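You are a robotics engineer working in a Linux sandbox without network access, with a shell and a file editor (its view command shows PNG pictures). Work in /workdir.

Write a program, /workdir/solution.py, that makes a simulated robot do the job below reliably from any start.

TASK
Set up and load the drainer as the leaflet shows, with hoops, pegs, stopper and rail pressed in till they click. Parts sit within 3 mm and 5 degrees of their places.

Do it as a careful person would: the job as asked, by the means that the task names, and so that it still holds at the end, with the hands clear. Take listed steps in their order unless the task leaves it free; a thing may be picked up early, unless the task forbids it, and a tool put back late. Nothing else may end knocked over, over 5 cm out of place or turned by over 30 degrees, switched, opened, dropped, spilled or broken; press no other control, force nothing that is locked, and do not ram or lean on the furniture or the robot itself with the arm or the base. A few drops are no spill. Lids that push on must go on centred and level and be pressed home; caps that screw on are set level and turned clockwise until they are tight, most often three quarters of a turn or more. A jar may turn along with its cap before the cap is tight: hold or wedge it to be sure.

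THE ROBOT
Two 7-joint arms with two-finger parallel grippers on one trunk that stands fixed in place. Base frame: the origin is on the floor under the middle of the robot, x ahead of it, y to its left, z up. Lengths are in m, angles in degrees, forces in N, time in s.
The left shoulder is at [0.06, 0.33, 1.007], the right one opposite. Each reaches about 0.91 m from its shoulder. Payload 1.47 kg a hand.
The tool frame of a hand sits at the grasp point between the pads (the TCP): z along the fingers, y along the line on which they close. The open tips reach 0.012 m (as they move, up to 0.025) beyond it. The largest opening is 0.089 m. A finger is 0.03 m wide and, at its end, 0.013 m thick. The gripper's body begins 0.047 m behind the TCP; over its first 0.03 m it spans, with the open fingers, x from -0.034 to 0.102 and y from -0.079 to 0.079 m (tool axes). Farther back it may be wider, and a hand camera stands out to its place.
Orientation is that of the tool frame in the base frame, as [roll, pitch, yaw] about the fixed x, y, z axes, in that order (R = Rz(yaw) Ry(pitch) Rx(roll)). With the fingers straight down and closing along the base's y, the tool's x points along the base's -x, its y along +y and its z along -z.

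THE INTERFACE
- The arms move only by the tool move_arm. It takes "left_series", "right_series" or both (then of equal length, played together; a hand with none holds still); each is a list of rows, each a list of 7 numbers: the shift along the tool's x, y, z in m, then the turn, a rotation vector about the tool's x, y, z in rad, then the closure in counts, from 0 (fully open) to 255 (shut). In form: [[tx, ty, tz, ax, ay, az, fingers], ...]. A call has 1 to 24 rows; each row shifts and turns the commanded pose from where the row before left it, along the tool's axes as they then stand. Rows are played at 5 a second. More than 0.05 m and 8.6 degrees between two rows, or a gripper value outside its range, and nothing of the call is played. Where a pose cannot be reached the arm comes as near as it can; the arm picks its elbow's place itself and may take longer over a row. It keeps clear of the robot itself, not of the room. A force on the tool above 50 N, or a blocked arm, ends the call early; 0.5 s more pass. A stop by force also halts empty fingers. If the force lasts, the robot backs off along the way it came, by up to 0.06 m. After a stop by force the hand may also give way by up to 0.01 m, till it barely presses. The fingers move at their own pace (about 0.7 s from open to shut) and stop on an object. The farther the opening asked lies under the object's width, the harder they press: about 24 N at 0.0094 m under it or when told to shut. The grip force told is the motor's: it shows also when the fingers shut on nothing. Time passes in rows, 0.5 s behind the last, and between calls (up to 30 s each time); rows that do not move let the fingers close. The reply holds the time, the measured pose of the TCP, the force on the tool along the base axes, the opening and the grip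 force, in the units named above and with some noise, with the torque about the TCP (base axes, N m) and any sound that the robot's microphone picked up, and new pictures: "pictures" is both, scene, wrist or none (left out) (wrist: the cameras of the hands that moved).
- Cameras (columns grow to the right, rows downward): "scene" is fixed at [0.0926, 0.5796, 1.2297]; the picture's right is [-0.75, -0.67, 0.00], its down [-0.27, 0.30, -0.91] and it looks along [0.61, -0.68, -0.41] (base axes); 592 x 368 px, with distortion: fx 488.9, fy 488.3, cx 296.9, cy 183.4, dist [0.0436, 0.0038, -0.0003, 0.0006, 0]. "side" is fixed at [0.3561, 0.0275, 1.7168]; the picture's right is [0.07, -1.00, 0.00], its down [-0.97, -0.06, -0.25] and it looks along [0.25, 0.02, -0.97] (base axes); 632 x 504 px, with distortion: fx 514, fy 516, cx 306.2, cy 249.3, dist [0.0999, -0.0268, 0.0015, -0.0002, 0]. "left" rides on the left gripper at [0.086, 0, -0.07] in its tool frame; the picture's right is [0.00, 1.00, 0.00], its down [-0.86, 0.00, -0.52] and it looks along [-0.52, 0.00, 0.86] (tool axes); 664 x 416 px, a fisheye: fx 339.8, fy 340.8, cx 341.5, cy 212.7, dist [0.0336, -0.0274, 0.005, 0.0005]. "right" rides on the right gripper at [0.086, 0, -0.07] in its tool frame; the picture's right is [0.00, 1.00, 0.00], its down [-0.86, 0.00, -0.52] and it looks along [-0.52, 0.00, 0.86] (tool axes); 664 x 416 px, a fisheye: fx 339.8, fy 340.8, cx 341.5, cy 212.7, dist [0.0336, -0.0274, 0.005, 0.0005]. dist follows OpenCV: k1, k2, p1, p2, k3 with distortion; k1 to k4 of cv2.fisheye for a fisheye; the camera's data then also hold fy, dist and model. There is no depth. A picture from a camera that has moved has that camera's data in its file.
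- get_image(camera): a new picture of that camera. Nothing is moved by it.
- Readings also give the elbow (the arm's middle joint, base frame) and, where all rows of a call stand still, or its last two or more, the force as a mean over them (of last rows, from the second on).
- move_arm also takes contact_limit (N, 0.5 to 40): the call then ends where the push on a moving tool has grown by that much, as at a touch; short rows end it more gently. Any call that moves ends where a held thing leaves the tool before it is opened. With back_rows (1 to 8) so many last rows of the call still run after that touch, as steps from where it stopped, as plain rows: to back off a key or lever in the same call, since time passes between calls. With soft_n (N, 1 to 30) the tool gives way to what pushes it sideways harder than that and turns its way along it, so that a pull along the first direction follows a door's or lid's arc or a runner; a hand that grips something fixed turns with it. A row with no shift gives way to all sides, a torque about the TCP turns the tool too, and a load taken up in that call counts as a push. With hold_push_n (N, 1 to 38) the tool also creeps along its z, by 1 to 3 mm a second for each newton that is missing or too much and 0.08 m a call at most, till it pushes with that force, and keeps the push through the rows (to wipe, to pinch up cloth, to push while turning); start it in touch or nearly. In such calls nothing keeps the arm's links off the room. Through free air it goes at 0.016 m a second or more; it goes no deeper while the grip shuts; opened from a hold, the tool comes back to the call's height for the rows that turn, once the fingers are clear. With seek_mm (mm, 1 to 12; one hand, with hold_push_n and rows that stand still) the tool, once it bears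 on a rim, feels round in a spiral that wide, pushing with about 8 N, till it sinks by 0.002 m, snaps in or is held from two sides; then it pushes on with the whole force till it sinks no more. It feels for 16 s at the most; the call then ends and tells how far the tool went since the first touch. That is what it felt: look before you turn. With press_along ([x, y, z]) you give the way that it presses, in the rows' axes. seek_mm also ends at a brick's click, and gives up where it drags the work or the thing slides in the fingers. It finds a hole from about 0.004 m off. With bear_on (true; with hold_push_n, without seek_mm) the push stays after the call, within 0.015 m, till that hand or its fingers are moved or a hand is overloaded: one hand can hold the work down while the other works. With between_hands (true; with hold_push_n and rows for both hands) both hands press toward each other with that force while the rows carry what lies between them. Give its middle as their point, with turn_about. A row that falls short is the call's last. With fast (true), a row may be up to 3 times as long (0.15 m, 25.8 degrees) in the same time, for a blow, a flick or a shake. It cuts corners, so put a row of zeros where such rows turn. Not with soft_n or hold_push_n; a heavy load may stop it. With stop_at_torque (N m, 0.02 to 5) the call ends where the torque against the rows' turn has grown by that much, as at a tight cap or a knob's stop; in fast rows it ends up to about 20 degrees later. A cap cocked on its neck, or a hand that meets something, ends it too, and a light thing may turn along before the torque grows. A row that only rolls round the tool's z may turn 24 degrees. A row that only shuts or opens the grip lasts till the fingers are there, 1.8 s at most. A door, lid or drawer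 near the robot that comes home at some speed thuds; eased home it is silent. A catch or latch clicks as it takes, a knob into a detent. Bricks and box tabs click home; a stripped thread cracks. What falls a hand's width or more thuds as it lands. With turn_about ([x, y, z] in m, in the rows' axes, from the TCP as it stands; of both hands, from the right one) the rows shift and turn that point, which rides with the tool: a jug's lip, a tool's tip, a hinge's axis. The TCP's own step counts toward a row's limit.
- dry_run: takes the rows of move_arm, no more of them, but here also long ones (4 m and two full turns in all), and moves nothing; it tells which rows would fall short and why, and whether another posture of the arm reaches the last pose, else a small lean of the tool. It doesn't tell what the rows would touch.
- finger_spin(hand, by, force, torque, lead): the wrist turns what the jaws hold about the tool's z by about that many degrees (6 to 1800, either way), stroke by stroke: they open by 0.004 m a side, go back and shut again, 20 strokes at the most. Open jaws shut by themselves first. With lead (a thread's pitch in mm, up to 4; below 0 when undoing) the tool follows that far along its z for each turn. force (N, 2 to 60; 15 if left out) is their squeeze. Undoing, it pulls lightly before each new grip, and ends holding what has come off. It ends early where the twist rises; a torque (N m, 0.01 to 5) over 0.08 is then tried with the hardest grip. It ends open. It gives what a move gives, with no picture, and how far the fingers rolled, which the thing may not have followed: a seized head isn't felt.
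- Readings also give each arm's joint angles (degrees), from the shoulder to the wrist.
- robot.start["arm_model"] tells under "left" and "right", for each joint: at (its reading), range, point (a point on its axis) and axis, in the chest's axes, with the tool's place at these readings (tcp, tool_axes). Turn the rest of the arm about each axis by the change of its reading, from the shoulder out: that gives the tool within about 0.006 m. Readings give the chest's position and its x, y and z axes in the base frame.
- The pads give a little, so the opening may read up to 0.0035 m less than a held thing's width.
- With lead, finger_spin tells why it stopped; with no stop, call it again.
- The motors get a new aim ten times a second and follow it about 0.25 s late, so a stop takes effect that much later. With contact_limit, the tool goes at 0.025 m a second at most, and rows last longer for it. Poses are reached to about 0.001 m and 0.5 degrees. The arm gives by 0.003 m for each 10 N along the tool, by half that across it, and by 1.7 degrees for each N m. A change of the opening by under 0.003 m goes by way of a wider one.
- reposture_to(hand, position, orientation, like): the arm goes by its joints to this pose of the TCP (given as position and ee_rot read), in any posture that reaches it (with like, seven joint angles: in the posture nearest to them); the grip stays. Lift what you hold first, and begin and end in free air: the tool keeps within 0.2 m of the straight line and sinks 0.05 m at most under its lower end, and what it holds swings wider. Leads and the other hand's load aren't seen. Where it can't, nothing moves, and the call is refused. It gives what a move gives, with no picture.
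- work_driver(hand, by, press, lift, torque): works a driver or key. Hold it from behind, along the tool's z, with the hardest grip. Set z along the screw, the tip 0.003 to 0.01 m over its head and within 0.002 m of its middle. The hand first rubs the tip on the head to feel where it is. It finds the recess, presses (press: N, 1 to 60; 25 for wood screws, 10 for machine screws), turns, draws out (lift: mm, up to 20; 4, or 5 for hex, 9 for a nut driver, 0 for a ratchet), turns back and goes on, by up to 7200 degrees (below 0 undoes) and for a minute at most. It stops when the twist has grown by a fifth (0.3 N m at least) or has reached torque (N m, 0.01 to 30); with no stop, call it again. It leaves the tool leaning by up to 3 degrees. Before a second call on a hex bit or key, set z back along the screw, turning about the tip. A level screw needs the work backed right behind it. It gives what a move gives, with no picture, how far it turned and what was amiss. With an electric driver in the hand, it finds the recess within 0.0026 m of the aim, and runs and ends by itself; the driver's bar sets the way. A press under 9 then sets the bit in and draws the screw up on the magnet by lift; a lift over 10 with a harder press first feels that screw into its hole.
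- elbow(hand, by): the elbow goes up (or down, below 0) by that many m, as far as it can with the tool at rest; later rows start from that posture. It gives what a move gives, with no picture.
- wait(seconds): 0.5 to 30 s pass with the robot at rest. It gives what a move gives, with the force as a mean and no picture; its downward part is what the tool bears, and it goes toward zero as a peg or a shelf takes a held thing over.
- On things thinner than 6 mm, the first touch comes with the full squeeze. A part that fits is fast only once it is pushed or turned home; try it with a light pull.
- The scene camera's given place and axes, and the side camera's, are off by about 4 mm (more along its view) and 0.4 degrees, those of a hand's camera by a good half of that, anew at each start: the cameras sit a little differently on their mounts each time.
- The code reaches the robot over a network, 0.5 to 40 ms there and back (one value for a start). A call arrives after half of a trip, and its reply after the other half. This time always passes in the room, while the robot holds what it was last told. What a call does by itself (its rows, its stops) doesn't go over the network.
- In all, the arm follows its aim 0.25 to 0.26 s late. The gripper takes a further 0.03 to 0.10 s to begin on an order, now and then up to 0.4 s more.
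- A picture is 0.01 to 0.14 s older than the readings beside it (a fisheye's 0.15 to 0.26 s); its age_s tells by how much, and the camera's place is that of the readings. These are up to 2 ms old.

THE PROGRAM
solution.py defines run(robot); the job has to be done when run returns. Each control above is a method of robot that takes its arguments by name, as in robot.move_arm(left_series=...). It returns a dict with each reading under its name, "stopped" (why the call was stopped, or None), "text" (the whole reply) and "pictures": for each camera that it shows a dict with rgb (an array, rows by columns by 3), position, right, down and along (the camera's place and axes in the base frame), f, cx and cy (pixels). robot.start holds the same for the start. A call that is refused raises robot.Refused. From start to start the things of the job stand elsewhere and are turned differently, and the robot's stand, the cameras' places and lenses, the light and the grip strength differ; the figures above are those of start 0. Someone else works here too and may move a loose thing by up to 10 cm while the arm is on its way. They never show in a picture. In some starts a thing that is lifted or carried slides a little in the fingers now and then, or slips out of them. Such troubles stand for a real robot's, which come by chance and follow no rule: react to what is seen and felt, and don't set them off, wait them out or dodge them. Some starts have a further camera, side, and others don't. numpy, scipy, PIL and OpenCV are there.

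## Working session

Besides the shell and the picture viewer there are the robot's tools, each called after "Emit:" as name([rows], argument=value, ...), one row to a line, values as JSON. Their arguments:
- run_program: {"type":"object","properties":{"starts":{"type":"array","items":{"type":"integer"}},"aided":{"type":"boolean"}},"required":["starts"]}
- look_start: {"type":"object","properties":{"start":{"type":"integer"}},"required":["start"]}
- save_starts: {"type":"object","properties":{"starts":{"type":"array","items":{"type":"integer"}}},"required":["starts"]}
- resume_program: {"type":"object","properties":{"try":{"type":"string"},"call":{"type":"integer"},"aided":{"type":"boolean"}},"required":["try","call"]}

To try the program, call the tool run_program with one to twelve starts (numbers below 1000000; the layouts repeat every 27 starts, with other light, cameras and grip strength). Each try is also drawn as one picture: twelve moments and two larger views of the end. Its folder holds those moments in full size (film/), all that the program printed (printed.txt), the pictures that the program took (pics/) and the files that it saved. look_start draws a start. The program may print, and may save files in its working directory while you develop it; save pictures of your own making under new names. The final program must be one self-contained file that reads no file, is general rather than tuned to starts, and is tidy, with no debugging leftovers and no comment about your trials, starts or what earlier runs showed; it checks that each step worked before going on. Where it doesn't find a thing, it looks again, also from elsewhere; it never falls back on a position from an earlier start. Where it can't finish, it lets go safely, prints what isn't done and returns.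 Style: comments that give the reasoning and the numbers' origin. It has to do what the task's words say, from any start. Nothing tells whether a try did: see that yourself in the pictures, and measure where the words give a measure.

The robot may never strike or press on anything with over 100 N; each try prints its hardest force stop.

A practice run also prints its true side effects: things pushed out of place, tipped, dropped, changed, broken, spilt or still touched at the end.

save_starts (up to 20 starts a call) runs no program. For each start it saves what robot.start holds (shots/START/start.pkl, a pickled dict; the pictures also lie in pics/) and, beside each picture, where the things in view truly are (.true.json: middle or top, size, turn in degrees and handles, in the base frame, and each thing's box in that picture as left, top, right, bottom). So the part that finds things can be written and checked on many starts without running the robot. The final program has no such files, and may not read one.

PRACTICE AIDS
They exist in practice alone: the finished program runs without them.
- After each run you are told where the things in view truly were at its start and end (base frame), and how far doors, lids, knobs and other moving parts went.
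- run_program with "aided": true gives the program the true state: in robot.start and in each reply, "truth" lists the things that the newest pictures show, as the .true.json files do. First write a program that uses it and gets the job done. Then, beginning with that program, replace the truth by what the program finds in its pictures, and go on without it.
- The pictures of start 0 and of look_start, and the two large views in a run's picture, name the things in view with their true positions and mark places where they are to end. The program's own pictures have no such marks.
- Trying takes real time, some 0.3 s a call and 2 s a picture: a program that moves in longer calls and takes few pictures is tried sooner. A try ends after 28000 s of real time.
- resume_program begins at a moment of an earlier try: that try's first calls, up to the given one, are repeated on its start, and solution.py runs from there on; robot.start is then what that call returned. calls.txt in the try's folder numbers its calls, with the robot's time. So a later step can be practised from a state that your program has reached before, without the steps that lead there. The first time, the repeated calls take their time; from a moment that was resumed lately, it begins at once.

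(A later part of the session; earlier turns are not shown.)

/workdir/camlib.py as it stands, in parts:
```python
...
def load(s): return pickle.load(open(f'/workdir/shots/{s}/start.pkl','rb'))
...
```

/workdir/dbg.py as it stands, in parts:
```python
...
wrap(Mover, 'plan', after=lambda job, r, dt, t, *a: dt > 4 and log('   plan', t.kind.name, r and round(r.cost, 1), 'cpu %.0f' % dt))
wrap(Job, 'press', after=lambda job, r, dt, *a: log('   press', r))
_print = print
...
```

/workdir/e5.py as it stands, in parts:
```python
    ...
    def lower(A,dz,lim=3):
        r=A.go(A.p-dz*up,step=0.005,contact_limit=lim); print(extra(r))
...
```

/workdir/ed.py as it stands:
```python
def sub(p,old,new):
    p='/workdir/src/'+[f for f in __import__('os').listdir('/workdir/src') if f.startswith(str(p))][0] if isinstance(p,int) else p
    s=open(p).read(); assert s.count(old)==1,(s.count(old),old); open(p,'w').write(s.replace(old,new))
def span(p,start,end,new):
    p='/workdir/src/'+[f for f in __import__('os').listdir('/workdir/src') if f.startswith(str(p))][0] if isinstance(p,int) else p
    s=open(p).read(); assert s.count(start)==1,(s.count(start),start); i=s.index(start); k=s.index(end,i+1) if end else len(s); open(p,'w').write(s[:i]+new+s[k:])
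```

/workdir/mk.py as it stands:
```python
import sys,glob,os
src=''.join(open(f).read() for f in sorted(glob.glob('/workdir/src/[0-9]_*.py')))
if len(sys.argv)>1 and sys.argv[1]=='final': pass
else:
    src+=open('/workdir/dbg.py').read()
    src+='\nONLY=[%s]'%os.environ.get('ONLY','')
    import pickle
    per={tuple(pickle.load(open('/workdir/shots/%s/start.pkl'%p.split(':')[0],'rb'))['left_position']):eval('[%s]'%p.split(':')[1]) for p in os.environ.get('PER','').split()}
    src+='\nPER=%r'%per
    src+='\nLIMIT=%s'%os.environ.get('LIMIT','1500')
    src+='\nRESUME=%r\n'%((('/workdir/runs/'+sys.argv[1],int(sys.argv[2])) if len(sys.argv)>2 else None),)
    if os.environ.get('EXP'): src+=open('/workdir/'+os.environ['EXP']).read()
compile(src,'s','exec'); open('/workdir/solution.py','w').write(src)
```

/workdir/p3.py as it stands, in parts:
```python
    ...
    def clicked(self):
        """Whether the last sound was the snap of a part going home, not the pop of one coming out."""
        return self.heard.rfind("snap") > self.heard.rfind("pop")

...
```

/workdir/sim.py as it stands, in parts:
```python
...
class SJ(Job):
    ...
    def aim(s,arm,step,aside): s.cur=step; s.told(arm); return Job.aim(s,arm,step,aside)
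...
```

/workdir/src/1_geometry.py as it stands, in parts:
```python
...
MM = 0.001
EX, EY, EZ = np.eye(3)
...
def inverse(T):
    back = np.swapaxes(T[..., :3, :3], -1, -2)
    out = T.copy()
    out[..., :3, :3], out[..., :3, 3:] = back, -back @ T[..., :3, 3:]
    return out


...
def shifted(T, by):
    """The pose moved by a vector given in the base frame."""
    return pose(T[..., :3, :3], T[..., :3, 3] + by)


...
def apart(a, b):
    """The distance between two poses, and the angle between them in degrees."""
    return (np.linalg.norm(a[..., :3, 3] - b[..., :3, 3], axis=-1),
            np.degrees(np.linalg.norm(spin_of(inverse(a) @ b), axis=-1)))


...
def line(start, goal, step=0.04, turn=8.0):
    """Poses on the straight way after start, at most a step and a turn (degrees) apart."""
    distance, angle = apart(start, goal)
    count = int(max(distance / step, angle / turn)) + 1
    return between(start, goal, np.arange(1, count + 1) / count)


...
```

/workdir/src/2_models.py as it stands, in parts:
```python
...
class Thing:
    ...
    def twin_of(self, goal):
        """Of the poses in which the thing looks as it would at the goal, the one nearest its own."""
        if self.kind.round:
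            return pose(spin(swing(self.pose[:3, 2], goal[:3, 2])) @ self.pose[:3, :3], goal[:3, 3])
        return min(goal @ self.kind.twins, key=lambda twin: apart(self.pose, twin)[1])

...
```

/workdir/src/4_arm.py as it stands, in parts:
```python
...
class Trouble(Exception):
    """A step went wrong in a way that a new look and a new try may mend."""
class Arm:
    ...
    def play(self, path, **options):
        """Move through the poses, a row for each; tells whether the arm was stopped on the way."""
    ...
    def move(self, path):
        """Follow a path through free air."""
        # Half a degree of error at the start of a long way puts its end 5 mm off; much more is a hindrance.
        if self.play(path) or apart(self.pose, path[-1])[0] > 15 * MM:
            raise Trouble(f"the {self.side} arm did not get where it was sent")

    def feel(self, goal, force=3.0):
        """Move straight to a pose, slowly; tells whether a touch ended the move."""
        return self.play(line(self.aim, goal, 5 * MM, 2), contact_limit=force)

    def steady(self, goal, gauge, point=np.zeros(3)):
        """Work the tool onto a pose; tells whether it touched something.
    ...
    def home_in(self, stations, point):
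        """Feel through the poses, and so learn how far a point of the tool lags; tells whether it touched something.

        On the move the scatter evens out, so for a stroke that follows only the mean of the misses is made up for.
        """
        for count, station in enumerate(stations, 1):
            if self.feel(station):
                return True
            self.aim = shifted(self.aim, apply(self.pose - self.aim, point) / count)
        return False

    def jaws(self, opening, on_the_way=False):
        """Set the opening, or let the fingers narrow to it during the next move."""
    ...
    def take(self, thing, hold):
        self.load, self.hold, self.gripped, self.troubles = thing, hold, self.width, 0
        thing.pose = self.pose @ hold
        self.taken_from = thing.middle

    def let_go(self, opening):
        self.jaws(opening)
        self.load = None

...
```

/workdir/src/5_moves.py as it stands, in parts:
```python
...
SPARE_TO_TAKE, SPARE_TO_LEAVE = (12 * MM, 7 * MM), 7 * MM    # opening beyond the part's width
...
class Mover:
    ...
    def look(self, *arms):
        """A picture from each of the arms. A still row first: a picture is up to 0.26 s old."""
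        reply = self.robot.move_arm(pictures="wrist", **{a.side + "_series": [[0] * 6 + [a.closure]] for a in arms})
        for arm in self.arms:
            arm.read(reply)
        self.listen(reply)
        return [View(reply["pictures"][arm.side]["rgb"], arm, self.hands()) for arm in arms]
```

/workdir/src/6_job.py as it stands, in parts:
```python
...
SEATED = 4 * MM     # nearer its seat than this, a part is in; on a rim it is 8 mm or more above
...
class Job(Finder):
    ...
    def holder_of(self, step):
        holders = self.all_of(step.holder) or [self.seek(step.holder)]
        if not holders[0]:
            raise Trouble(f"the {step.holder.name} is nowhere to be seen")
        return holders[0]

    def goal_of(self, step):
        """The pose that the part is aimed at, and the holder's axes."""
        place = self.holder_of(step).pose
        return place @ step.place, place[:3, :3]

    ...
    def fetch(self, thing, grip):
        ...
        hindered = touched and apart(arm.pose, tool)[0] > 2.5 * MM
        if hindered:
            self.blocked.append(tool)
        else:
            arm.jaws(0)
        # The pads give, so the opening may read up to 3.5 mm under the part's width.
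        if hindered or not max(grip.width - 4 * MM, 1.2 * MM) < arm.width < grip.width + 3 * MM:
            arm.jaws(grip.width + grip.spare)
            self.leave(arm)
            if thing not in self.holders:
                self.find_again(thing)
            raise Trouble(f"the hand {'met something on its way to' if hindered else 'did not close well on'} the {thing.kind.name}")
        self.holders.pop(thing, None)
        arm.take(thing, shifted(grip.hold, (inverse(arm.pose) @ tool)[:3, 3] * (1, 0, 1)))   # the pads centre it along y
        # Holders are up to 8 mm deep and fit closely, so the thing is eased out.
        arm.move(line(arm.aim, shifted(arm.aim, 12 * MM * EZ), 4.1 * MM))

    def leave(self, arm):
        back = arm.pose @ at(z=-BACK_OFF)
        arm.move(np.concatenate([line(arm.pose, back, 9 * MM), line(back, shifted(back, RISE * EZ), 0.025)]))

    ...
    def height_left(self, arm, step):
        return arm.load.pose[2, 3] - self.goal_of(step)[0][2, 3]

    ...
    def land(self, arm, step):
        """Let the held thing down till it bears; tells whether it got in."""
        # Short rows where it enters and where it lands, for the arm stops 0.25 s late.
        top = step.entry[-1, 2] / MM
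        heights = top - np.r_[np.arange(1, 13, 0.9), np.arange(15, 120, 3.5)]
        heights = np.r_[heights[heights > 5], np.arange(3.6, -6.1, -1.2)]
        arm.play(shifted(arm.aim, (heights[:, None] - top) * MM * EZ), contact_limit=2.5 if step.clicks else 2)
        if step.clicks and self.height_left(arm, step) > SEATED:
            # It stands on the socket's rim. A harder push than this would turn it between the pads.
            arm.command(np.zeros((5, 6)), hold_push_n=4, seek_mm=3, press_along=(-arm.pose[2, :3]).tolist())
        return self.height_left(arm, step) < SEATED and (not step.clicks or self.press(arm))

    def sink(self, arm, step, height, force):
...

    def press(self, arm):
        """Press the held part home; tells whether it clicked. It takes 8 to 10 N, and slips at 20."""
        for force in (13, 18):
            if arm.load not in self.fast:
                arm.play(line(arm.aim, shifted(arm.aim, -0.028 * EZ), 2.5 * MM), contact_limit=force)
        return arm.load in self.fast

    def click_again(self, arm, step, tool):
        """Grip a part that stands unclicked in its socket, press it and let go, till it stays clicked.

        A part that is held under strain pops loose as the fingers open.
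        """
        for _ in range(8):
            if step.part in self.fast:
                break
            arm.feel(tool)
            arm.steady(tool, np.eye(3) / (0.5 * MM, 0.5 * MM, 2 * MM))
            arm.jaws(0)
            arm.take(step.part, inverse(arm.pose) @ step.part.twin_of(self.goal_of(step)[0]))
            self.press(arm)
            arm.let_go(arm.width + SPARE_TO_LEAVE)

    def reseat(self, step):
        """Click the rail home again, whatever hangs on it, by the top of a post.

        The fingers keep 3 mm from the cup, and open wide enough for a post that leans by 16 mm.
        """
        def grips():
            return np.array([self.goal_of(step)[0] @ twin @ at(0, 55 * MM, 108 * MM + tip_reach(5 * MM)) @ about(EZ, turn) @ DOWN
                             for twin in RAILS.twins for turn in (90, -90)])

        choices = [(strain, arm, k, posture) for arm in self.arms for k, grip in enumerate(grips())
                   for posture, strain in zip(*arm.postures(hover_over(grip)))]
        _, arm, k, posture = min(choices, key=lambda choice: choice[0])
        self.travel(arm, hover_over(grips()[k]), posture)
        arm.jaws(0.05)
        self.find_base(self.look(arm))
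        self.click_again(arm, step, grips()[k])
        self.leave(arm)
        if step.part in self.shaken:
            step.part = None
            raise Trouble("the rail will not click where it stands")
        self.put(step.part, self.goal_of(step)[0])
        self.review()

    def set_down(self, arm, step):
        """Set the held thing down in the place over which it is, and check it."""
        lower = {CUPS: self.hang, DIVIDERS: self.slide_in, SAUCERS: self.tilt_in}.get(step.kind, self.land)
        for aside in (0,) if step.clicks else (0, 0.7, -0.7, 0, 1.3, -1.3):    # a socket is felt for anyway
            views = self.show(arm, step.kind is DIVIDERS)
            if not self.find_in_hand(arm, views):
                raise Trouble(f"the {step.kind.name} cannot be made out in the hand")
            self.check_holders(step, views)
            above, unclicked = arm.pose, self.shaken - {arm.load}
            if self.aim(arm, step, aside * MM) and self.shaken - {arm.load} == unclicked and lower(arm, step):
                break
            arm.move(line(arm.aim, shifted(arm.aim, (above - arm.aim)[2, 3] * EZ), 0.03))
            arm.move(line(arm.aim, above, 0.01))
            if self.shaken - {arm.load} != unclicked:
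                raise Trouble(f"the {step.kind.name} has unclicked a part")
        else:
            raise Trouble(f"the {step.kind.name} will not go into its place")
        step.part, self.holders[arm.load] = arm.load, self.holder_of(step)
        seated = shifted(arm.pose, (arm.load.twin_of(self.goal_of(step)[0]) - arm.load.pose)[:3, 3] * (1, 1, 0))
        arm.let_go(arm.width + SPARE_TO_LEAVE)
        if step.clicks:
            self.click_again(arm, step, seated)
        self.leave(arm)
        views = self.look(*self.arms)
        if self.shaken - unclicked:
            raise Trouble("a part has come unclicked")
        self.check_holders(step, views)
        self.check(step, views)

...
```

```bash
cd /workdir; grep -n "" runs/044_start0/log.txt | sed 's/array//g; s/  */ /g' | awk 'NR>=40 && NR<=125' | cut -c1-190
```

```text
40: #27 t89 r n10 c3.0 p[ 705.4 -190.9 895.9] e[-0.3 0.1 0. ] a[-0.2 -0. 0. ] F[ 0 -1 -1] w17.8 
41: #28 t90 r n5 c3.0 p[ 708.7 -191. 875.7] e[-0.5 -0.2 0.5] a[-0.2 -0. 0. ] F[0 0 0] w17.8 
42: #29 t91 r n1 c3.0 p[ 709.6 -190.2 871.3] e[-0.3 0.6 0.1] a[-0.2 -0. 0. ] F[ 0 -1 1] w17.8 
43: #30 t92 r n2 p[ 709.6 -190.2 871.4] e[-0.3 0.6 0.2] a[-0.2 -0. 0. ] F[0 0 0] w4.6 
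44: #31 t94 r n3 p[ 710.6 -191. 882.7] e[ 0.7 -0.2 -0.5] a[-0.2 0.1 0. ] F[0 0 1] w4.6 
45: #32 t96 r n8 p[ 714.8 -122.2 908.4] e[ 1.2 -0.1 0.1] a[ 0.1 -0. 0.1] F[0 0 0] w4.6 
46: #33 t100 l n15 p[713.9 52. 950.3] e[-0.1 1.9 1. ] a[-0.1 -0.2 -0.2] F[ 0 0 -1] w88.8 
47: watch [-0. 0.28 0.1 ] cpu 0.6
48: #34 t100 l n1 p[714. 52. 950.4] e[0. 1.9 1.1] a[-0. -0.2 -0.1] F[0 1 1] w88.8 
49: fit rail match 0.72 tint 0.42 n[72, 21] moved [-1. -0. 0.1] 0.3deg err[-0.4 0.2 0.1] tilt 0.2/0 cpu 1.3
50: fit base match 0.81 tint 0.66 n[91, 187] moved [ 0.4 -0.3 -0.1] 0.2deg err[ 0.6 -0.4 0.4] tilt 0.0/0 cpu 0.2
51: #35 t103 r n1 c3.0 p[ 715.2 -122.4 904.5] e[ 0.2 -0.2 -1. ] a[ 0. -0.3 -0. ] F[ 0 -1 -1] w4.6 
52: #36 t104 r n1 c3.0 p[ 714.3 -123. 903.7] e[-0.8 -0.8 0.7] a[ 0. -0.3 0.1] F[ 0 0 -2] w4.6 
53: #37 t104 r n1 c3.0 p[ 714. -121.9 900.9] e[-1.1 0.3 0.5] a[ 0. -0.3 0.1] F[ 0 -1 -1] w4.6 
54: #38 t105 r n1 c3.0 p[ 714.1 -121.9 897.9] e[-1. 0.3 0.1] a[ 0. -0.2 0.1] F[0 0 0] w4.6 
55: #39 t106 r n1 c3.0 p[ 714.1 -121.9 895.2] e[-1. 0.3 0. ] a[ 0. -0.3 0.1] F[ 0 -1 -1] w4.6 
56: aim rail True [-0.3 -0.3 15.1]
57: #40 t108 r n19 c2.5 p[ 714.5 -122.6 889.1] F[ 0 -1 -1] w4.6 TOUCH9 
58: #41 t126 r n5 h4 s3 p[ 716. -125. 880.] e[ 1.5 -2.4 -9.1] a[ 0.2 -0.1 -0.7] F[-1 2 1] w4.6 
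59: #42 t128 r n12 c13 p[ 716.5 -125.1 879.8] F[1 1 0] w4.6 TOUCH7 
60: #43 t130 r n12 c18 p[ 716. -124.4 879.3] F[2 1 0] w4.6 TOUCH8 
61: press False
62: land rail False [ 1.6 3. -0.8]
63: #44 t132 r n1 p[ 716.5 -125.8 907. ] e[ 0.5 -1.4 0.2] a[-0.3 1.1 0. ] F[ 0 0 -1] w4.6 
64: #45 t132 r n1 p[ 713.6 -123. 907. ] e[-0.5 -1.2 0.2] a[-0.4 0.8 -0.2] F[ 0 0 -1] w4.6 
65:>> rail: the rail will not go into its place
66:== step 0 rail call 45 t132
67: #46 t134 r n5 p[ 714.7 -122.5 908.2] e[-0.4 -0.3 0. ] a[-0.3 1.2 -0.1] F[ 0 0 -2] w4.6 
68: watch [0. 0.28 0.1 ] cpu 0.5
69: #47 t135 l n1 p[714. 52. 950.3] e[0. 1.9 1. ] a[-0. -0.2 -0.1] F[0 0 1] w88.8 
70: fit rail match 0.72 tint 0.45 n[72, 20] moved [-0.5 0. 0.6] 0.8deg err[ 0.1 0.1 -0.9] tilt 2.1/2 cpu 1.3
71: fit base match 0.81 tint 0.65 n[91, 185] moved [ 0.3 -0.4 -0.1] 0.1deg err[ 0.7 -0.6 0.4] tilt 0.0/0 cpu 0.2
72: #48 t138 r n1 c3.0 p[ 715.1 -122.1 904.9] e[0.3 0.2 0. ] a[-0.4 1. -0. ] F[ 0 0 -1] w4.6 
73: #49 t138 r n1 c3.0 p[ 716.8 -122.2 902.5] e[2.1 0.1 0.1] a[-0.4 1. -0. ] F[0 0 0] w4.6 
74: #50 t139 r n1 c3.0 p[ 716.7 -121. 900.1] e[2. 1.4 0.4] a[-0.4 1. -0. ] F[ 0 -1 0] w4.6 
75: #51 t140 r n1 c3.0 p[ 716.1 -121.8 896.8] e[ 1.4 0.6 -0.3] a[-0.4 1. -0. ] F[ 0 1 -1] w4.6 
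76: #52 t140 r n1 c3.0 p[ 716.7 -120.9 894.5] e[2. 1.4 0. ] a[-0.4 1. -0. ] F[ 0 0 -1] w4.6 
77: aim rail True [-0.7 -0.1 15. ]
78: #53 t145 r n19 c2.5 p[ 716.6 -121.5 879.4] F[-1 -1 1] w4.6 TOUCH18 
79: #54 t146 r n12 c13 p[ 717. -121. 879.3] F[-1 0 1] w4.6 TOUCH7 
80: #55 t148 r n12 c18 p[ 717.2 -121. 879.1] F[ 0 -1 0] w4.6 TOUCH8 
81: press False
82: land rail False [-0.6 1.3 -0.4]
83: #56 t150 r n1 p[ 718.3 -122.3 906.1] e[ 1.1 -1.3 -2.1] a[0. 0.6 0.1] F[ 0 0 -1] w4.6 
84: #57 t151 r n1 p[ 714.7 -122.9 906.9] e[-0.1 -0.3 -1.3] a[0.2 0.5 0.1] F[ 1 0 -1] w4.6 
85:>> rail: the rail will not go into its place
86: #58 t155 r n19 p[ 614.2 -244.9 895.7] e[-1.3 -0.5 -0.4] a[0. 0.5 0.2] F[ 0 0 -2] w4.6 
87: #59 t159 l n12 p[678.8 -78.8 929.6] e[-1.2 2.4 1.4] a[-0.3 -0.1 -0.1] F[1 0 0] w88.8 
88: watch [0.14 0.25 0.1 ] cpu 0.7
89: #60 t160 l n1 p[678.7 -78.6 929.6] e[-1.3 2.6 1.4] a[-0.3 -0.1 -0.1] F[-1 0 1] w88.8 
90: fit rail match 0.74 tint 0.46 n[69, 20] moved [-0.4 0.7 0.8] 0.9deg err[ 0.2 -0.3 -0.3] tilt 1.3/1 cpu 1.2
91: #61 t162 r n3 c3.0 p[ 615. -245.3 883.2] e[-0.4 -1.1 -0. ] a[0.1 0.2 0.3] F[ 0 0 -1] w4.6 
92: #62 t163 r n1 c3.0 p[ 615.1 -243.8 882.6] e[-0.2 0.4 -0.6] a[ 0.1 0.2 -0.3] F[ 0 -1 -1] w4.6 
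93: #63 t164 r n2 c3.0 p[ 615.2 -244.2 876.2] e[-0.1 0. 0. ] a[ 0.1 0.2 -0.3] F[ 0 0 -1] w4.6 
94: #64 t166 r n11 c2.5 p[ 615.7 -243.9 869.5] F[0 1 0] w4.6 TOUCH8 
95: #65 t168 r n2 p[ 615.7 -243.9 869.5] e[0. 0. 0.] a[ 0. -0.1 0. ] F[-1 0 0] w10.9 
96: #66 t169 r n5 p[ 611.9 -240.1 937.6] e[-1.4 -0.5 -1.4] a[ 0.1 -0.2 0.1] F[ 1 0 -1] w10.9 
97:== step 0 rail call 66 t169
98: fetch rail right cost 0.3 w5+12 z[ 0.08 -0.15 -0.99] x[ 0.49 -0.86 0.17]
99: #67 t171 r n5 p[ 612.7 -240.9 940.5] e[-0.6 -1.2 -0.1] a[ 0.2 -0.3 0.1] F[0 0 0] w10.9 
100: #68 t172 r n2 p[ 612.7 -240.9 940.5] e[-0.6 -1.2 -0.1] a[ 0.2 -0.3 0.1] F[0 0 0] w17.1 
101: #69 t173 r n1 p[ 612.7 -240.9 940.5] e[-0.6 -1.2 -0.1] a[ 0.2 -0.3 0.1] F[-1 0 1] w17.1 
102: fit rail match 0.81 tint 0.00 n[29] moved [-0.6 -1.5 -0. ] 0.3deg err[-0.2 -0.9 -0.8] tilt 0.3/0 cpu 0.1
103: #70 t176 r n10 c3.0 p[ 612.3 -241.5 895.5] e[-0.4 0.1 -0. ] a[-0.1 -0.2 0.2] F[ 0 -1 -1] w17.1 
104: #71 t177 r n5 c3.0 p[ 613.8 -246.4 873.8] e[-0.7 -1.7 -1. ] a[-0.1 -0.2 0.2] F[-1 -1 0] w17.1 
105: #72 t178 r n1 c3.0 p[ 615.2 -245.7 870.9] e[ 0.4 -0.4 0. ] a[0.3 0.1 0.1] F[-1 0 0] w17.1 
106: #73 t179 r n2 p[ 614.6 -244.9 870.6] e[-0.2 0.4 -0.3] a[0.3 0.1 0.1] F[-1 0 0] w4.8 
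107: #74 t180 r n3 p[ 614.5 -245.1 883.6] e[-0.3 0.2 0.8] a[0.3 0.1 0.1] F[-1 0 0] w4.8 
108: #75 t185 l n19 p[ 418.6 423.1 1049.6] e[-1.4 3.1 -0.4] a[-0.5 0. 0.1] F[-1 0 0] w88.8 
109: #76 t189 r n20 p[ 714. -123.6 907.8] e[ 0.3 -1.2 0. ] a[ 0.4 -0.2 0. ] F[ 0 0 -1] w4.8 
110: #77 t194 l n16 p[678.8 62. 921.5] e[-1.3 3.4 -1.3] a[-0.1 -0.3 -0.2] F[0 0 0] w88.8 
111: watch [-0. 0.29 0.1 ] cpu 0.7
112: #78 t194 l n1 p[678.8 62.2 921.8] e[-1.3 3.6 -1. ] a[-0.1 -0.3 -0.1] F[ 0 1 -1] w88.8 
113: fit rail match 0.75 tint 0.45 n[72, 21] moved [-0.5 0. -0.5] 0.6deg err[ 0.2 0.1 -0.9] tilt 0.8/1 cpu 1.6
114: fit base match 0.79 tint 0.71 n[176, 181] moved [-0.2 0.4 -0.4] 0.2deg err[0.3 0. 0.1] tilt 0.0/0 cpu 0.5
115: #79 t197 r n1 c3.0 p[ 714.4 -122.7 906.8] e[-0.5 -0.5 1.2] a[ 0.2 0. -0.1] F[0 0 0] w4.8 
116: #80 t198 r n1 c3.0 p[ 715.4 -121.4 902.7] e[ 0.5 0.8 -0.3] a[ 0.2 0. -0.1] F[ 0 0 -1] w4.8 
117: #81 t199 r n1 c3.0 p[ 715.4 -122.5 900.5] e[ 0.5 -0.3 0.1] a[ 0.2 0. -0.1] F[ 1 1 -1] w4.8 
118: #82 t200 r n1 c3.0 p[ 715.3 -122.4 897.7] e[ 0.4 -0.3 -0. ] a[ 0.2 0. -0.1] F[ 0 -1 0] w4.8 
119: #83 t200 r n1 c3.0 p[ 714.7 -123.1 895.5] e[-0.2 -0.9 0.3] a[ 0.2 0. -0.1] F[ 0 -1 -1] w4.8 
120: aim rail True [ 0.5 -0.3 15.3]
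121: #84 t203 r n19 c2.5 p[ 715.5 -122.2 889.5] F[-1 0 1] w4.8 TOUCH8 
122: #85 t206 r n5 h4 s3 p[ 715.8 -121.4 880. ] F[0 0 0] w4.8 stopped in row 5 (right hand): it sank and bears again, or is held from two sides; the commanded pose is now t 
123: #86 t208 r n12 c13 p[ 717.2 -121.5 879.6] F[0 0 1] w4.8 TOUCH7 
124: #87 t210 r n12 c18 p[ 716.8 -121.4 879.2] F[1 0 0] w4.8 TOUCH8 
125: press False
```

```bash
cd /workdir; cp -r src src_bak_ctx7; cat > /tmp/e.py <<'EOF'
import sys; sys.path.insert(0,'/workdir')
from ed import *
sub(4,'''        for count, station in enumerate(stations, 1):
            if self.feel(station):''','''        if apart(self.aim, self.pose)[1] > 0.5:     # more than the arm's own error: a stop under load has left it turned
            self.aim = self.pose
        for count, station in enumerate(stations, 1):
            if self.feel(station):''')
sub(6,'''        return self.height_left(arm, step) < SEATED and (not step.clicks or self.press(arm))
''','''        return self.height_left(arm, step) < SEATED
''')
span(6,'    def press(self, arm):','    def reseat(self','''    def press(self, arm):
        """Press the held part home, unless it has clicked already. It takes 8 to 10 N, and slips at 18."""
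        if arm.load not in self.fast:
            arm.play(line(arm.aim, shifted(arm.aim, -0.028 * EZ), 2.5 * MM), contact_limit=13)

    def click_again(self, arm, step, tool):
        """Grip a part that stands unclicked in its socket, press it and let go, till it stays clicked.

        A part that is held under strain does not click, or pops loose as the fingers open.
        """
        for _ in range(8):
            if step.part in self.fast:
                return
            arm.feel(tool)
            arm.steady(tool, np.eye(3) / (0.5 * MM, 0.5 * MM, 2 * MM))
            arm.jaws(0)
            arm.take(step.part, inverse(arm.pose) @ step.part.twin_of(self.goal_of(step)[0]))
            self.press(arm)
            arm.let_go(arm.width + SPARE_TO_LEAVE)
        self.shaken |= {step.part} - self.fast

''')
span(6,'''            above, unclicked = arm.pose, self.shaken - {arm.load}''','''        self.leave(arm)
        views = self.look(*self.arms)''','''            above, unclicked = arm.pose, self.shaken - {arm.load}
            if (self.aim(arm, step, aside * MM) and self.shaken - {arm.load} == unclicked
                    and lower(arm, step) and self.shaken - {arm.load} == unclicked):
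                break
            arm.move(line(arm.aim, shifted(arm.aim, (above - arm.aim)[2, 3] * EZ), 0.03))
            arm.move(line(arm.aim, above, 0.01))
            if self.shaken - {arm.load} != unclicked:
                raise Trouble(f"the {step.kind.name} has unclicked a part")
        else:
            raise Trouble(f"the {step.kind.name} will not go into its place")
        seated = shifted(arm.pose, (arm.load.twin_of(self.goal_of(step)[0]) - arm.load.pose)[:3, 3] * (1, 1, 0))
        if step.clicks:
            self.press(arm)
        step.part, self.holders[arm.load] = arm.load, self.holder_of(step)
        arm.let_go(arm.width + SPARE_TO_LEAVE)
        if step.clicks:
            self.click_again(arm, step, seated)
''')
EOF
python3 /tmp/e.py; sed -i "s/wrap(Job, 'press', after=lambda job, r, dt, \*a: log('   press', r))/wrap(Job, 'press', after=lambda job, r, dt, arm: log('   press', arm.load in job.fast))/" dbg.py; cat sim.py | head -120
```

```text
"""Kinematic stand-in for the robot: checks that plans exist and how long they take."""
from dev import *
import json
np.set_printoptions(precision=2,suppress=True,linewidth=200)
def layout(s):
    T=[]
    for f in glob.glob(f'/workdir/shots/{s}/pics/*.true.json'):
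        d=json.load(open(f)); T+=d if isinstance(d,list) else d['things']
    S=true_things(T)
    if not any(t.kind is PARTS_BOARD for t in S):
        y=[t for t in S if t.kind is RAILS][0].c[1]+0.185; b=Thing(PARTS_BOARD,at(0.656,y,0.752)@about(EZ,-90)); S.append(b)
    b=[t for t in S if t.kind is PARTS_BOARD][0]; b.pose=at(*b.pose[:2,3],0.752)@about(EZ,-90)
    return S
class Fake:
    class Refused(Exception): pass
    def __init__(s,n):
        s.start=pickle.load(open(f'/workdir/shots/{n}/start.pkl','rb')); s.k={h:Arm(s,h,lambda r:0) for h in('left','right')}; s.t=0; s.rep=0; s.job=None; s.worst=1
        for a in s.k.values(): a.pose=a.forward(a.joints)[0]
    def reply(s,stop=None,text=''):
        r=dict(stopped=stop,text=text,pictures=s.start['pictures'])
        for h,a in s.k.items():
            r[h+'_position']=a.pose[:3,3]; r[h+'_ee_rot']=Rotation.from_matrix(a.pose[:3,:3]).as_euler('xyz',degrees=True); r[h+'_joint angles']=np.degrees(a.joints); r[h+'_gripper_width']=a.width
        return r
    def move_arm(s,pictures=None,contact_limit=None,**kw):
        text=''; stop=None
        for h,a in s.k.items():
            rows=kw.get(h+'_series')
            if rows is None: continue
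            assert len(rows)<=24
            for r in rows:
                assert np.linalg.norm(r[:3])<=0.05 and np.degrees(np.linalg.norm(r[3:6]))<=8.6,r
                if contact_limit==13: text='heard: snap'; break
                if contact_limit in(2.5,2) and s.left(h)<0.0005: stop='touch'; break
                a.pose=a.pose@pose(spin(r[3:6]),r[:3]); a.joints,ok=a.solve(a.pose,a.joints,5); s.t+=0.2
                if not ok or (a.joints<a.limits[:,0]).any() or (a.joints>a.limits[:,1]).any(): print('   !! short',h,np.degrees(a.joints).round(),a.pose[:3,3],a.pose[:3,2],[f.name for f in __import__('traceback').extract_stack()][3:-2])
                s.z=getattr(s,'z',0)+r[2]
                A=s.job.arms[h=='right']
                if A.load: A.load.pose=a.pose@A.hold
                s.worst=min(s.worst,a.distance_to(s.k['left' if h=='right' else 'right'],a.joints))
            a.width=s.w if r[6]==255 else 0.0888-0.000349*r[6]
        s.t+=0.5
        return s.reply(stop,text)
    def left(s,h): A=s.job.arms[h=="right"]; return s.job.height_left(A,s.job.cur) if "lay_down" not in [f.name for f in __import__("traceback").extract_stack()] else apply(A.load.pose,A.load.shape.corners)[:,2].min()-0.752
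    def reposture_to(s,hand,position,orientation,like):
        a=s.k[hand]; a.pose=pose(Rotation.from_euler('xyz',orientation,degrees=True).as_matrix(),position); a.joints,ok=a.solve(a.pose,np.radians(like),20); s.t+=5; s.rep+=1
        if not ok or np.isinf(a.strain(a.joints)): print('   !! reposture',np.degrees(a.joints),ok)
        return s.reply()
class SJ(Job):
    def calibrate(s,a,b):
        s.things=layout(s.n); s.board=s.all_of(PARTS_BOARD)[0]; s.room=[Thing(SURROUNDINGS,s.board.pose)]; return True
    def candidates(s,*a): return []
    def confirm(s,*a): return True
    def audit(s,*a): pass
    def aim(s,arm,step,aside): s.cur=step; s.told(arm); return Job.aim(s,arm,step,aside)
    def fetch(s,thing,grip):
        s.robot.w=grip.width; Job.fetch(s,thing,grip); a=grip.arm
        s.note='%s %s cost %.1f w%.0f+%.0f tool z%s x%s q%s'%(thing.kind.name,a.side,grip.cost,grip.width*1e3,grip.spare*1e3,a.pose[:3,2],a.pose[:3,0],np.degrees(a.joints).round().astype(int))
    def find_in_hand(s,*a): return True
    def told(s,arm):
        lookers=s.arms; o=s.other(arm); ray=(o.pose@o.mount)[:3,3]-arm.load.middle
        if V: print('  ',s.note,'-> z',arm.pose[:3,2],'x',arm.pose[:3,0],np.degrees(arm.joints).round().astype(int),'obs',len(lookers),ray,'%.2f'%abs(unit(ray)@arm.pose[:3,1]),'t%.0f'%s.robot.t,'rep',s.robot.rep)
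        s.costs.append(s.note.split()[0][:3]+s.note.split()[1][0].upper()+s.note.split()[3]+('' if len(lookers)==2 else '!'))
    def check(s,step,views): step.part.pose=s.holder_of(step).pose@step.place
if __name__=='__main__':
    V="v" in sys.argv; sys.argv=[a for a in sys.argv if a!="v"]
    for n in map(int,sys.argv[1:]):
        t0=time.time(); r=Fake(n); j=SJ(r); r.job=j; j.n=n; j.costs=[]
        try: j.work(); j.finish()
        except Trouble as e: print('TROUBLE',e)
        print(n,'done',sum(bool(s.part) for s in j.steps),'t %.0f rep %d cpu %.0f arms %.3f'%(r.t,r.rep,time.time()-t0,r.worst),*j.costs,flush=True)
```

```bash
cd /workdir; export OMP_NUM_THREADS=1 OPENBLAS_NUM_THREADS=1; python3 mk.py; time timeout 500 python3 sim.py 0 | tail -5
```

```text
0 done 13 t 552 rep 6 cpu 56 arms 0.003 hooL0.1 hooL0.7 hooL0.9 pegL0.2 pegL0.1 stoR0.6 raiR0.0 cupR1.2 divR2.3 sauL0.2 sauL0.2 glaR1.7 glaR0.5
real	0m57.733s
user	0m54.947s
sys	0m1.994s
```

Emit:
run_program(starts=[62,69,77], aided=true)

```text
start 62: the program ran to its end; ended at 839 s after 433 calls; force stops 0; side effects: none; picture: runs/046_start62/film.png
truly, at the start (base frame, m): drainer base middle [0.701, -0.055, 0.767], turned -90.0 degrees; hooked cutlery cup middle [0.729, -0.294, 0.796], turned 89.0 degrees; cup divider middle [0.751, -0.346, 0.756], turned 91.0 degrees; saucer middle [0.716, 0.141, 0.813], turned -90.0 degrees; saucer middle [0.716, 0.206, 0.813], turned -90.0 degrees; amber tea glass middle [0.571, 0.135, 0.788], turned -90.0 degrees; amber tea glass middle [0.571, 0.225, 0.788], turned -90.0 degrees; saucer hoop middle [0.561, 0.055, 0.791], turned -90.0 degrees; saucer hoop middle [0.561, 0.01, 0.791], turned -90.0 degrees; saucer hoop middle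 [0.561, -0.035, 0.791], turned -90.0 degrees; orange peg middle [0.561, -0.085, 0.781], turned -90.0 degrees; orange peg middle [0.561, -0.13, 0.781], turned -90.0 degrees; black drain stopper middle [0.586, -0.291, 0.764], turned 119.0 degrees; steel rail middle [0.711, -0.24, 0.812], turned -90.0 degrees; brown parts board middle [0.656, -0.055, 0.778], turned -90.0 degrees
truly, at the end (base frame, m): drainer base middle [0.7, -0.056, 0.767], turned -90.0 degrees; hooked cutlery cup middle [0.713, -0.152, 0.831], turned -90.0 degrees; cup divider middle [0.713, -0.147, 0.841], turned 90.0 degrees; saucer middle [0.7, 0.041, 0.833], turned -9.0 degrees; saucer middle [0.7, 0.011, 0.833], turned -11.0 degrees; amber tea glass middle [0.734, -0.064, 0.796], turned -121.0 degrees; amber tea glass middle [0.666, -0.063, 0.796], turned -116.0 degrees; saucer hoop middle [0.7, -0.006, 0.799], turned -90.0 degrees; saucer hoop middle [0.7, 0.024, 0.799], turned -90.0 degrees; saucer hoop middle [0.7, 0.054, 0.799], turned -90.0 degrees; orange peg middle [0.734, -0.064, 0.789], turned -90.0 degrees; orange peg middle [0.664, -0.064, 0.789], turned -92.0 degrees; black drain stopper middle [0.647, -0.131, 0.772], turned 119.0 degrees; steel rail middle [0.714, -0.173, 0.82], turned -90.0 degrees; red checked tea towel middle [0.69, 0.438, 0.759]; yellow dish cloth middle [0.746, -0.514, 0.762]
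peg: a part has come unclicked
saucer: the right arm did not get where it was sent
The drainer is set up and loaded.

start 69: the program ran to its end; ended at 1405 s after 743 calls; force stops 0; side effects: none; picture: runs/046_start69/film.png
truly, at the start (base frame, m): drainer base middle [0.701, 0.045, 0.767], turned -90.0 degrees; hooked cutlery cup middle [0.76, -0.234, 0.796], turned 34.0 degrees; cup divider middle [0.601, -0.261, 0.756], turned -58.0 degrees; saucer middle [0.716, 0.241, 0.813], turned -90.0 degrees; saucer middle [0.716, 0.306, 0.813], turned -90.0 degrees; amber tea glass middle [0.571, 0.235, 0.788], turned -90.0 degrees; amber tea glass middle [0.571, 0.325, 0.788], turned -90.0 degrees; saucer hoop middle [0.561, 0.155, 0.791], turned -90.0 degrees; saucer hoop middle [0.561, 0.11, 0.791], turned -90.0 degrees; saucer hoop middle [0.561, 0.065, 0.791], turned -90.0 degrees; orange peg middle [0.561, 0.015, 0.781], turned -90.0 degrees; orange peg middle [0.561, -0.03, 0.781], turned -90.0 degrees; black drain stopper middle [0.631, -0.145, 0.764], turned 9.0 degrees; steel rail middle [0.711, -0.14, 0.812], turned -90.0 degrees; brown parts board middle [0.656, 0.045, 0.778], turned -90.0 degrees; red checked tea towel middle [0.69, 0.538, 0.759]
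truly, at the end (base frame, m): drainer base middle [0.702, 0.046, 0.767], turned -90.0 degrees; hooked cutlery cup middle [0.715, -0.05, 0.831], turned -90.0 degrees; cup divider middle [0.715, -0.043, 0.841], turned 91.0 degrees; saucer middle [0.701, 0.142, 0.833], turned -41.0 degrees; saucer middle [0.701, 0.112, 0.833], turned -87.0 degrees; amber tea glass middle [0.737, 0.037, 0.796], turned -89.0 degrees; amber tea glass middle [0.667, 0.037, 0.796], turned -122.0 degrees; saucer hoop middle [0.701, 0.095, 0.799], turned -90.0 degrees; saucer hoop middle [0.701, 0.126, 0.799], turned -90.0 degrees; saucer hoop middle [0.701, 0.156, 0.799], turned -90.0 degrees; orange peg middle [0.667, 0.038, 0.789], turned -90.0 degrees; orange peg middle [0.737, 0.038, 0.789], turned -89.0 degrees; black drain stopper middle [0.65, -0.029, 0.772], turned 39.0 degrees; steel rail middle [0.717, -0.071, 0.82], turned -90.0 degrees; red checked tea towel middle [0.69, 0.538, 0.759]; yellow dish cloth middle [0.746, -0.414, 0.762]
peg: a part has come unclicked
divider: the left arm did not get where it was sent
divider: the divider has left the right hand
divider: the divider has left the right hand
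divider: the divider has unclicked a part
divider: the divider has unclicked a part
rail: the rail will not click where it stands
The drainer is set up and loaded.

start 77: the program ran to its end; ended at 743 s after 358 calls; force stops 0; side effects: none; picture: runs/046_start77/film.png
truly, at the start (base frame, m): drainer base middle [0.701, -0.105, 0.767], turned -90.0 degrees; hooked cutlery cup middle [0.692, -0.38, 0.796], turned 137.0 degrees; cup divider middle [0.558, -0.418, 0.756], turned 102.0 degrees; saucer middle [0.716, 0.091, 0.813], turned -90.0 degrees; saucer middle [0.716, 0.156, 0.813], turned -90.0 degrees; amber tea glass middle [0.571, 0.085, 0.788], turned -90.0 degrees; amber tea glass middle [0.571, 0.175, 0.788], turned -90.0 degrees; saucer hoop middle [0.561, 0.005, 0.791], turned -90.0 degrees; saucer hoop middle [0.561, -0.04, 0.791], turned -90.0 degrees; saucer hoop middle [0.561, -0.085, 0.791], turned -90.0 degrees; orange peg middle [0.561, -0.135, 0.781], turned -90.0 degrees; orange peg middle [0.561, -0.18, 0.781], turned -90.0 degrees; black drain stopper middle [0.808, -0.341, 0.752], turned -45.0 degrees; steel rail middle [0.711, -0.29, 0.812], turned -90.0 degrees; brown parts board middle [0.656, -0.105, 0.778], turned -90.0 degrees
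truly, at the end (base frame, m): drainer base middle [0.701, -0.105, 0.767], turned -90.0 degrees; hooked cutlery cup middle [0.715, -0.201, 0.831], turned -90.0 degrees; cup divider middle [0.715, -0.194, 0.841], turned 90.0 degrees; saucer middle [0.701, -0.008, 0.833], turned -169.0 degrees; saucer middle [0.701, -0.038, 0.833], turned -176.0 degrees; amber tea glass middle [0.666, -0.112, 0.796], turned -104.0 degrees; amber tea glass middle [0.737, -0.113, 0.796], turned -105.0 degrees; saucer hoop middle [0.701, -0.025, 0.799], turned -90.0 degrees; saucer hoop middle [0.701, -0.055, 0.799], turned -90.0 degrees; saucer hoop middle [0.701, 0.005, 0.799], turned -90.0 degrees; orange peg middle [0.736, -0.113, 0.789], turned -91.0 degrees; orange peg middle [0.666, -0.113, 0.789], turned -90.0 degrees; black drain stopper middle [0.649, -0.18, 0.772], turned 15.0 degrees; steel rail middle [0.716, -0.222, 0.82], turned -90.0 degrees; red checked tea towel middle [0.69, 0.388, 0.759]
The drainer is set up and loaded.
```

```bash
cd /workdir; show(){ grep -n "" $1/log.txt | sed 's/array//g; s/  */ /g' | grep -B$3 -A${4:-1} -- "$2" | cut -c1-200; }; show runs/046_start62 ">> peg" 32; echo ======; show runs/046_start62 ">> saucer" 8
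```

```text
200: #142 t298 r n12 c13 p[730.6 -63.2 821.6] F[-1 0 2] w13.8 TOUCH6 
201: press False
202: #143 t300 r n2 p[730.1 -63.5 821.4] e[-0.5 -0.3 -0.2] a[0. 0. 0.] F[-1 -1 -1] w20.8 
203: #144 t300 r n1 c3.0 p[730.1 -63.5 821.4] e[-0.3 -0.2 -0.2] a[-0.1 0.1 0.2] F[0 0 0] w20.8 
204: #145 t301 r n2 p[729.2 -63.3 821.4] e[-1.2 0. -0.2] a[-0.2 0.1 0.1] F[-1 0 0] w13.9 
205: #146 t303 r n12 c13 p[729.4 -63.2 821.4] F[-2 -2 1] w13.9 TOUCH5 
206: press False
207: #147 t304 r n2 p[729.9 -62.2 821.5] e[0.5 1. 0.1] a[0. 0. 0.] F[0 0 0] w20.9 
208: #148 t305 r n1 c3.0 p[731.3 -63.1 821. ] e[ 0.9 0.2 -0.6] a[ 0.2 -0.2 0.1] F[-1 0 0] w20.9 
209: #149 t306 r n1 c3.0 p[731.1 -62.9 821.3] e[ 0.7 0.4 -0.3] a[ 0.3 -0.2 0.1] F[1 1 0] w20.9 
210: #150 t306 r n1 c3.0 p[729.9 -63. 821.5] e[-0.5 0.3 -0.1] a[-0.2 0.1 0.1] F[ 0 -1 0] w20.9 
211: #151 t307 r n1 c3.0 p[730.8 -63.7 821.4] e[ 0.4 -0.4 -0.1] a[-0.2 0.1 0.1] F[0 0 0] w20.9 
212: #152 t308 r n1 c3.0 p[730.8 -63.7 821.5] e[ 0.5 -0.4 -0.1] a[-0.2 0.1 0.1] F[0 0 0] w20.9 
213: #153 t308 r n1 c3.0 p[730.3 -63.4 821.9] e[-0. -0.1 0.3] a[ 0.1 -0.1 -0.3] F[-1 1 1] w20.9 
214: #154 t310 r n2 p[730.4 -63.5 822.2] e[ 0.1 -0.2 0.6] a[ 0.1 -0.2 -0.3] F[1 0 0] w14.3 
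215: #155 t311 r n12 c13 p[730.5 -63.5 822.1] F[-1 0 1] w14.3 TOUCH6 
216: press False
217: #156 t312 r n2 p[729.7 -62.8 822.1] e[-0.8 0.7 0. ] a[0. 0. 0.] F[ 0 -1 -1] w21.5 
218: #157 t313 r n1 c3.0 p[729.6 -62.6 820.9] e[-0.8 0.7 -0.7] a[0.4 0.3 0.2] F[0 0 0] w21.5 
219: #158 t314 r n1 c3.0 p[730.5 -63.3 822.3] e[ 0.1 -0.1 0.7] a[-0.4 0.1 0.3] F[0 1 0] w21.5 
220: #159 t315 r n2 p[729.5 -63. 821.9] e[-0.9 0.2 0.3] a[-0.4 0.1 -0.2] F[ 0 -1 0] w14.3 
221: #160 t316 r n12 c13 p[729.6 -63. 821.9] F[ 0 -1 1] w14.3 TOUCH5 
222: press False
223: #161 t318 r n2 p[730.8 -63.1 821.3] e[ 1.2 -0.1 -0.6] a[0. 0. 0.] F[0 0 0] w21.5 
224: #162 t318 r n1 c3.0 p[731.1 -63.8 821.3] e[ 0.7 -0.5 -0.3] a[0.3 0.2 0.1] F[-1 1 -1] w21.5 
225: #163 t319 r n1 c3.0 p[730.8 -63.3 821.6] e[ 0.5 -0. -0. ] a[0.2 0.1 0.3] F[ 0 0 -1] w21.5 
226: #164 t320 r n2 p[730.8 -63.4 821.7] e[ 0.5 -0.1 0.1] a[0.2 0.1 0.3] F[-1 1 0] w14.1 
227: #165 t322 r n12 c13 p[730.9 -63.3 821.7] F[0 0 1] w14.1 TOUCH5 
228: press False
229: #166 t323 r n2 p[730.9 -63.3 821.7] e[0. 0. 0.] a[0. 0. 0.] F[-1 0 0] w21.6 
230: #167 t324 r n5 p[721.7 -63. 889.6] e[-0.3 0.5 -0.4] a[0. 0. 0.] F[ 0 -1 0] w21.6 
231: #168 t325 l n1 p[703.9 148.4 985.8] e[-0.6 -0.6 -1. ] a[0.2 0.1 0.1] F[-1 0 0] w57.2 
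232:>> peg: a part has come unclicked
233:== step 3 peg call 168 t325
======
512: #349 t659 l n5 c3.0 p[699.8 199.6 878.8] e[0.6 0.4 0. ] a[-0.1 -0.1 -0.1] F[-1 0 0] w16.7 
513: #350 t660 l n1 c3.0 p[700.1 200.5 875.7] e[-0.1 0.2 0.7] a[-0.1 -0.1 -0.1] F[0 0 0] w16.7 
514: #351 t661 l n2 p[700.3 200.1 875.6] e[ 0.1 -0.2 0.6] a[-0.1 -0. -0.1] F[-1 0 1] w5.1 
515: #352 t662 l n3 p[700.3 200.3 887. ] e[ 0.1 -0. -0. ] a[-0.1 -0.1 -0.1] F[ 0 0 -1] w5.1 
516: #353 t666 r n16 p[ 419.1 -418.9 1049.7] e[-0.9 1.1 -0.3] a[-0.3 -0. -0.2] F[0 1 1] w44.0 
517: #354 t670 l n18 p[666.8 -12.6 971.1] e[-1.3 1.3 1.1] a[ 0. -0.1 0.1] F[ 0 -1 -1] w5.1 
518: #355 t674 r reposture_to n0 p[ 420.1 -419.7 1178.1] F[0 0 0] w44.0 
519: #356 t679 r n24 p[ 608.6 59. 1200.3] e[-15.9 -1.7 21.7] a[0.1 0.2 0. ] F[0 0 0] w44.0 
520:>> saucer: the right arm did not get where it was sent
521:== step 10 saucer call 356 t679
```

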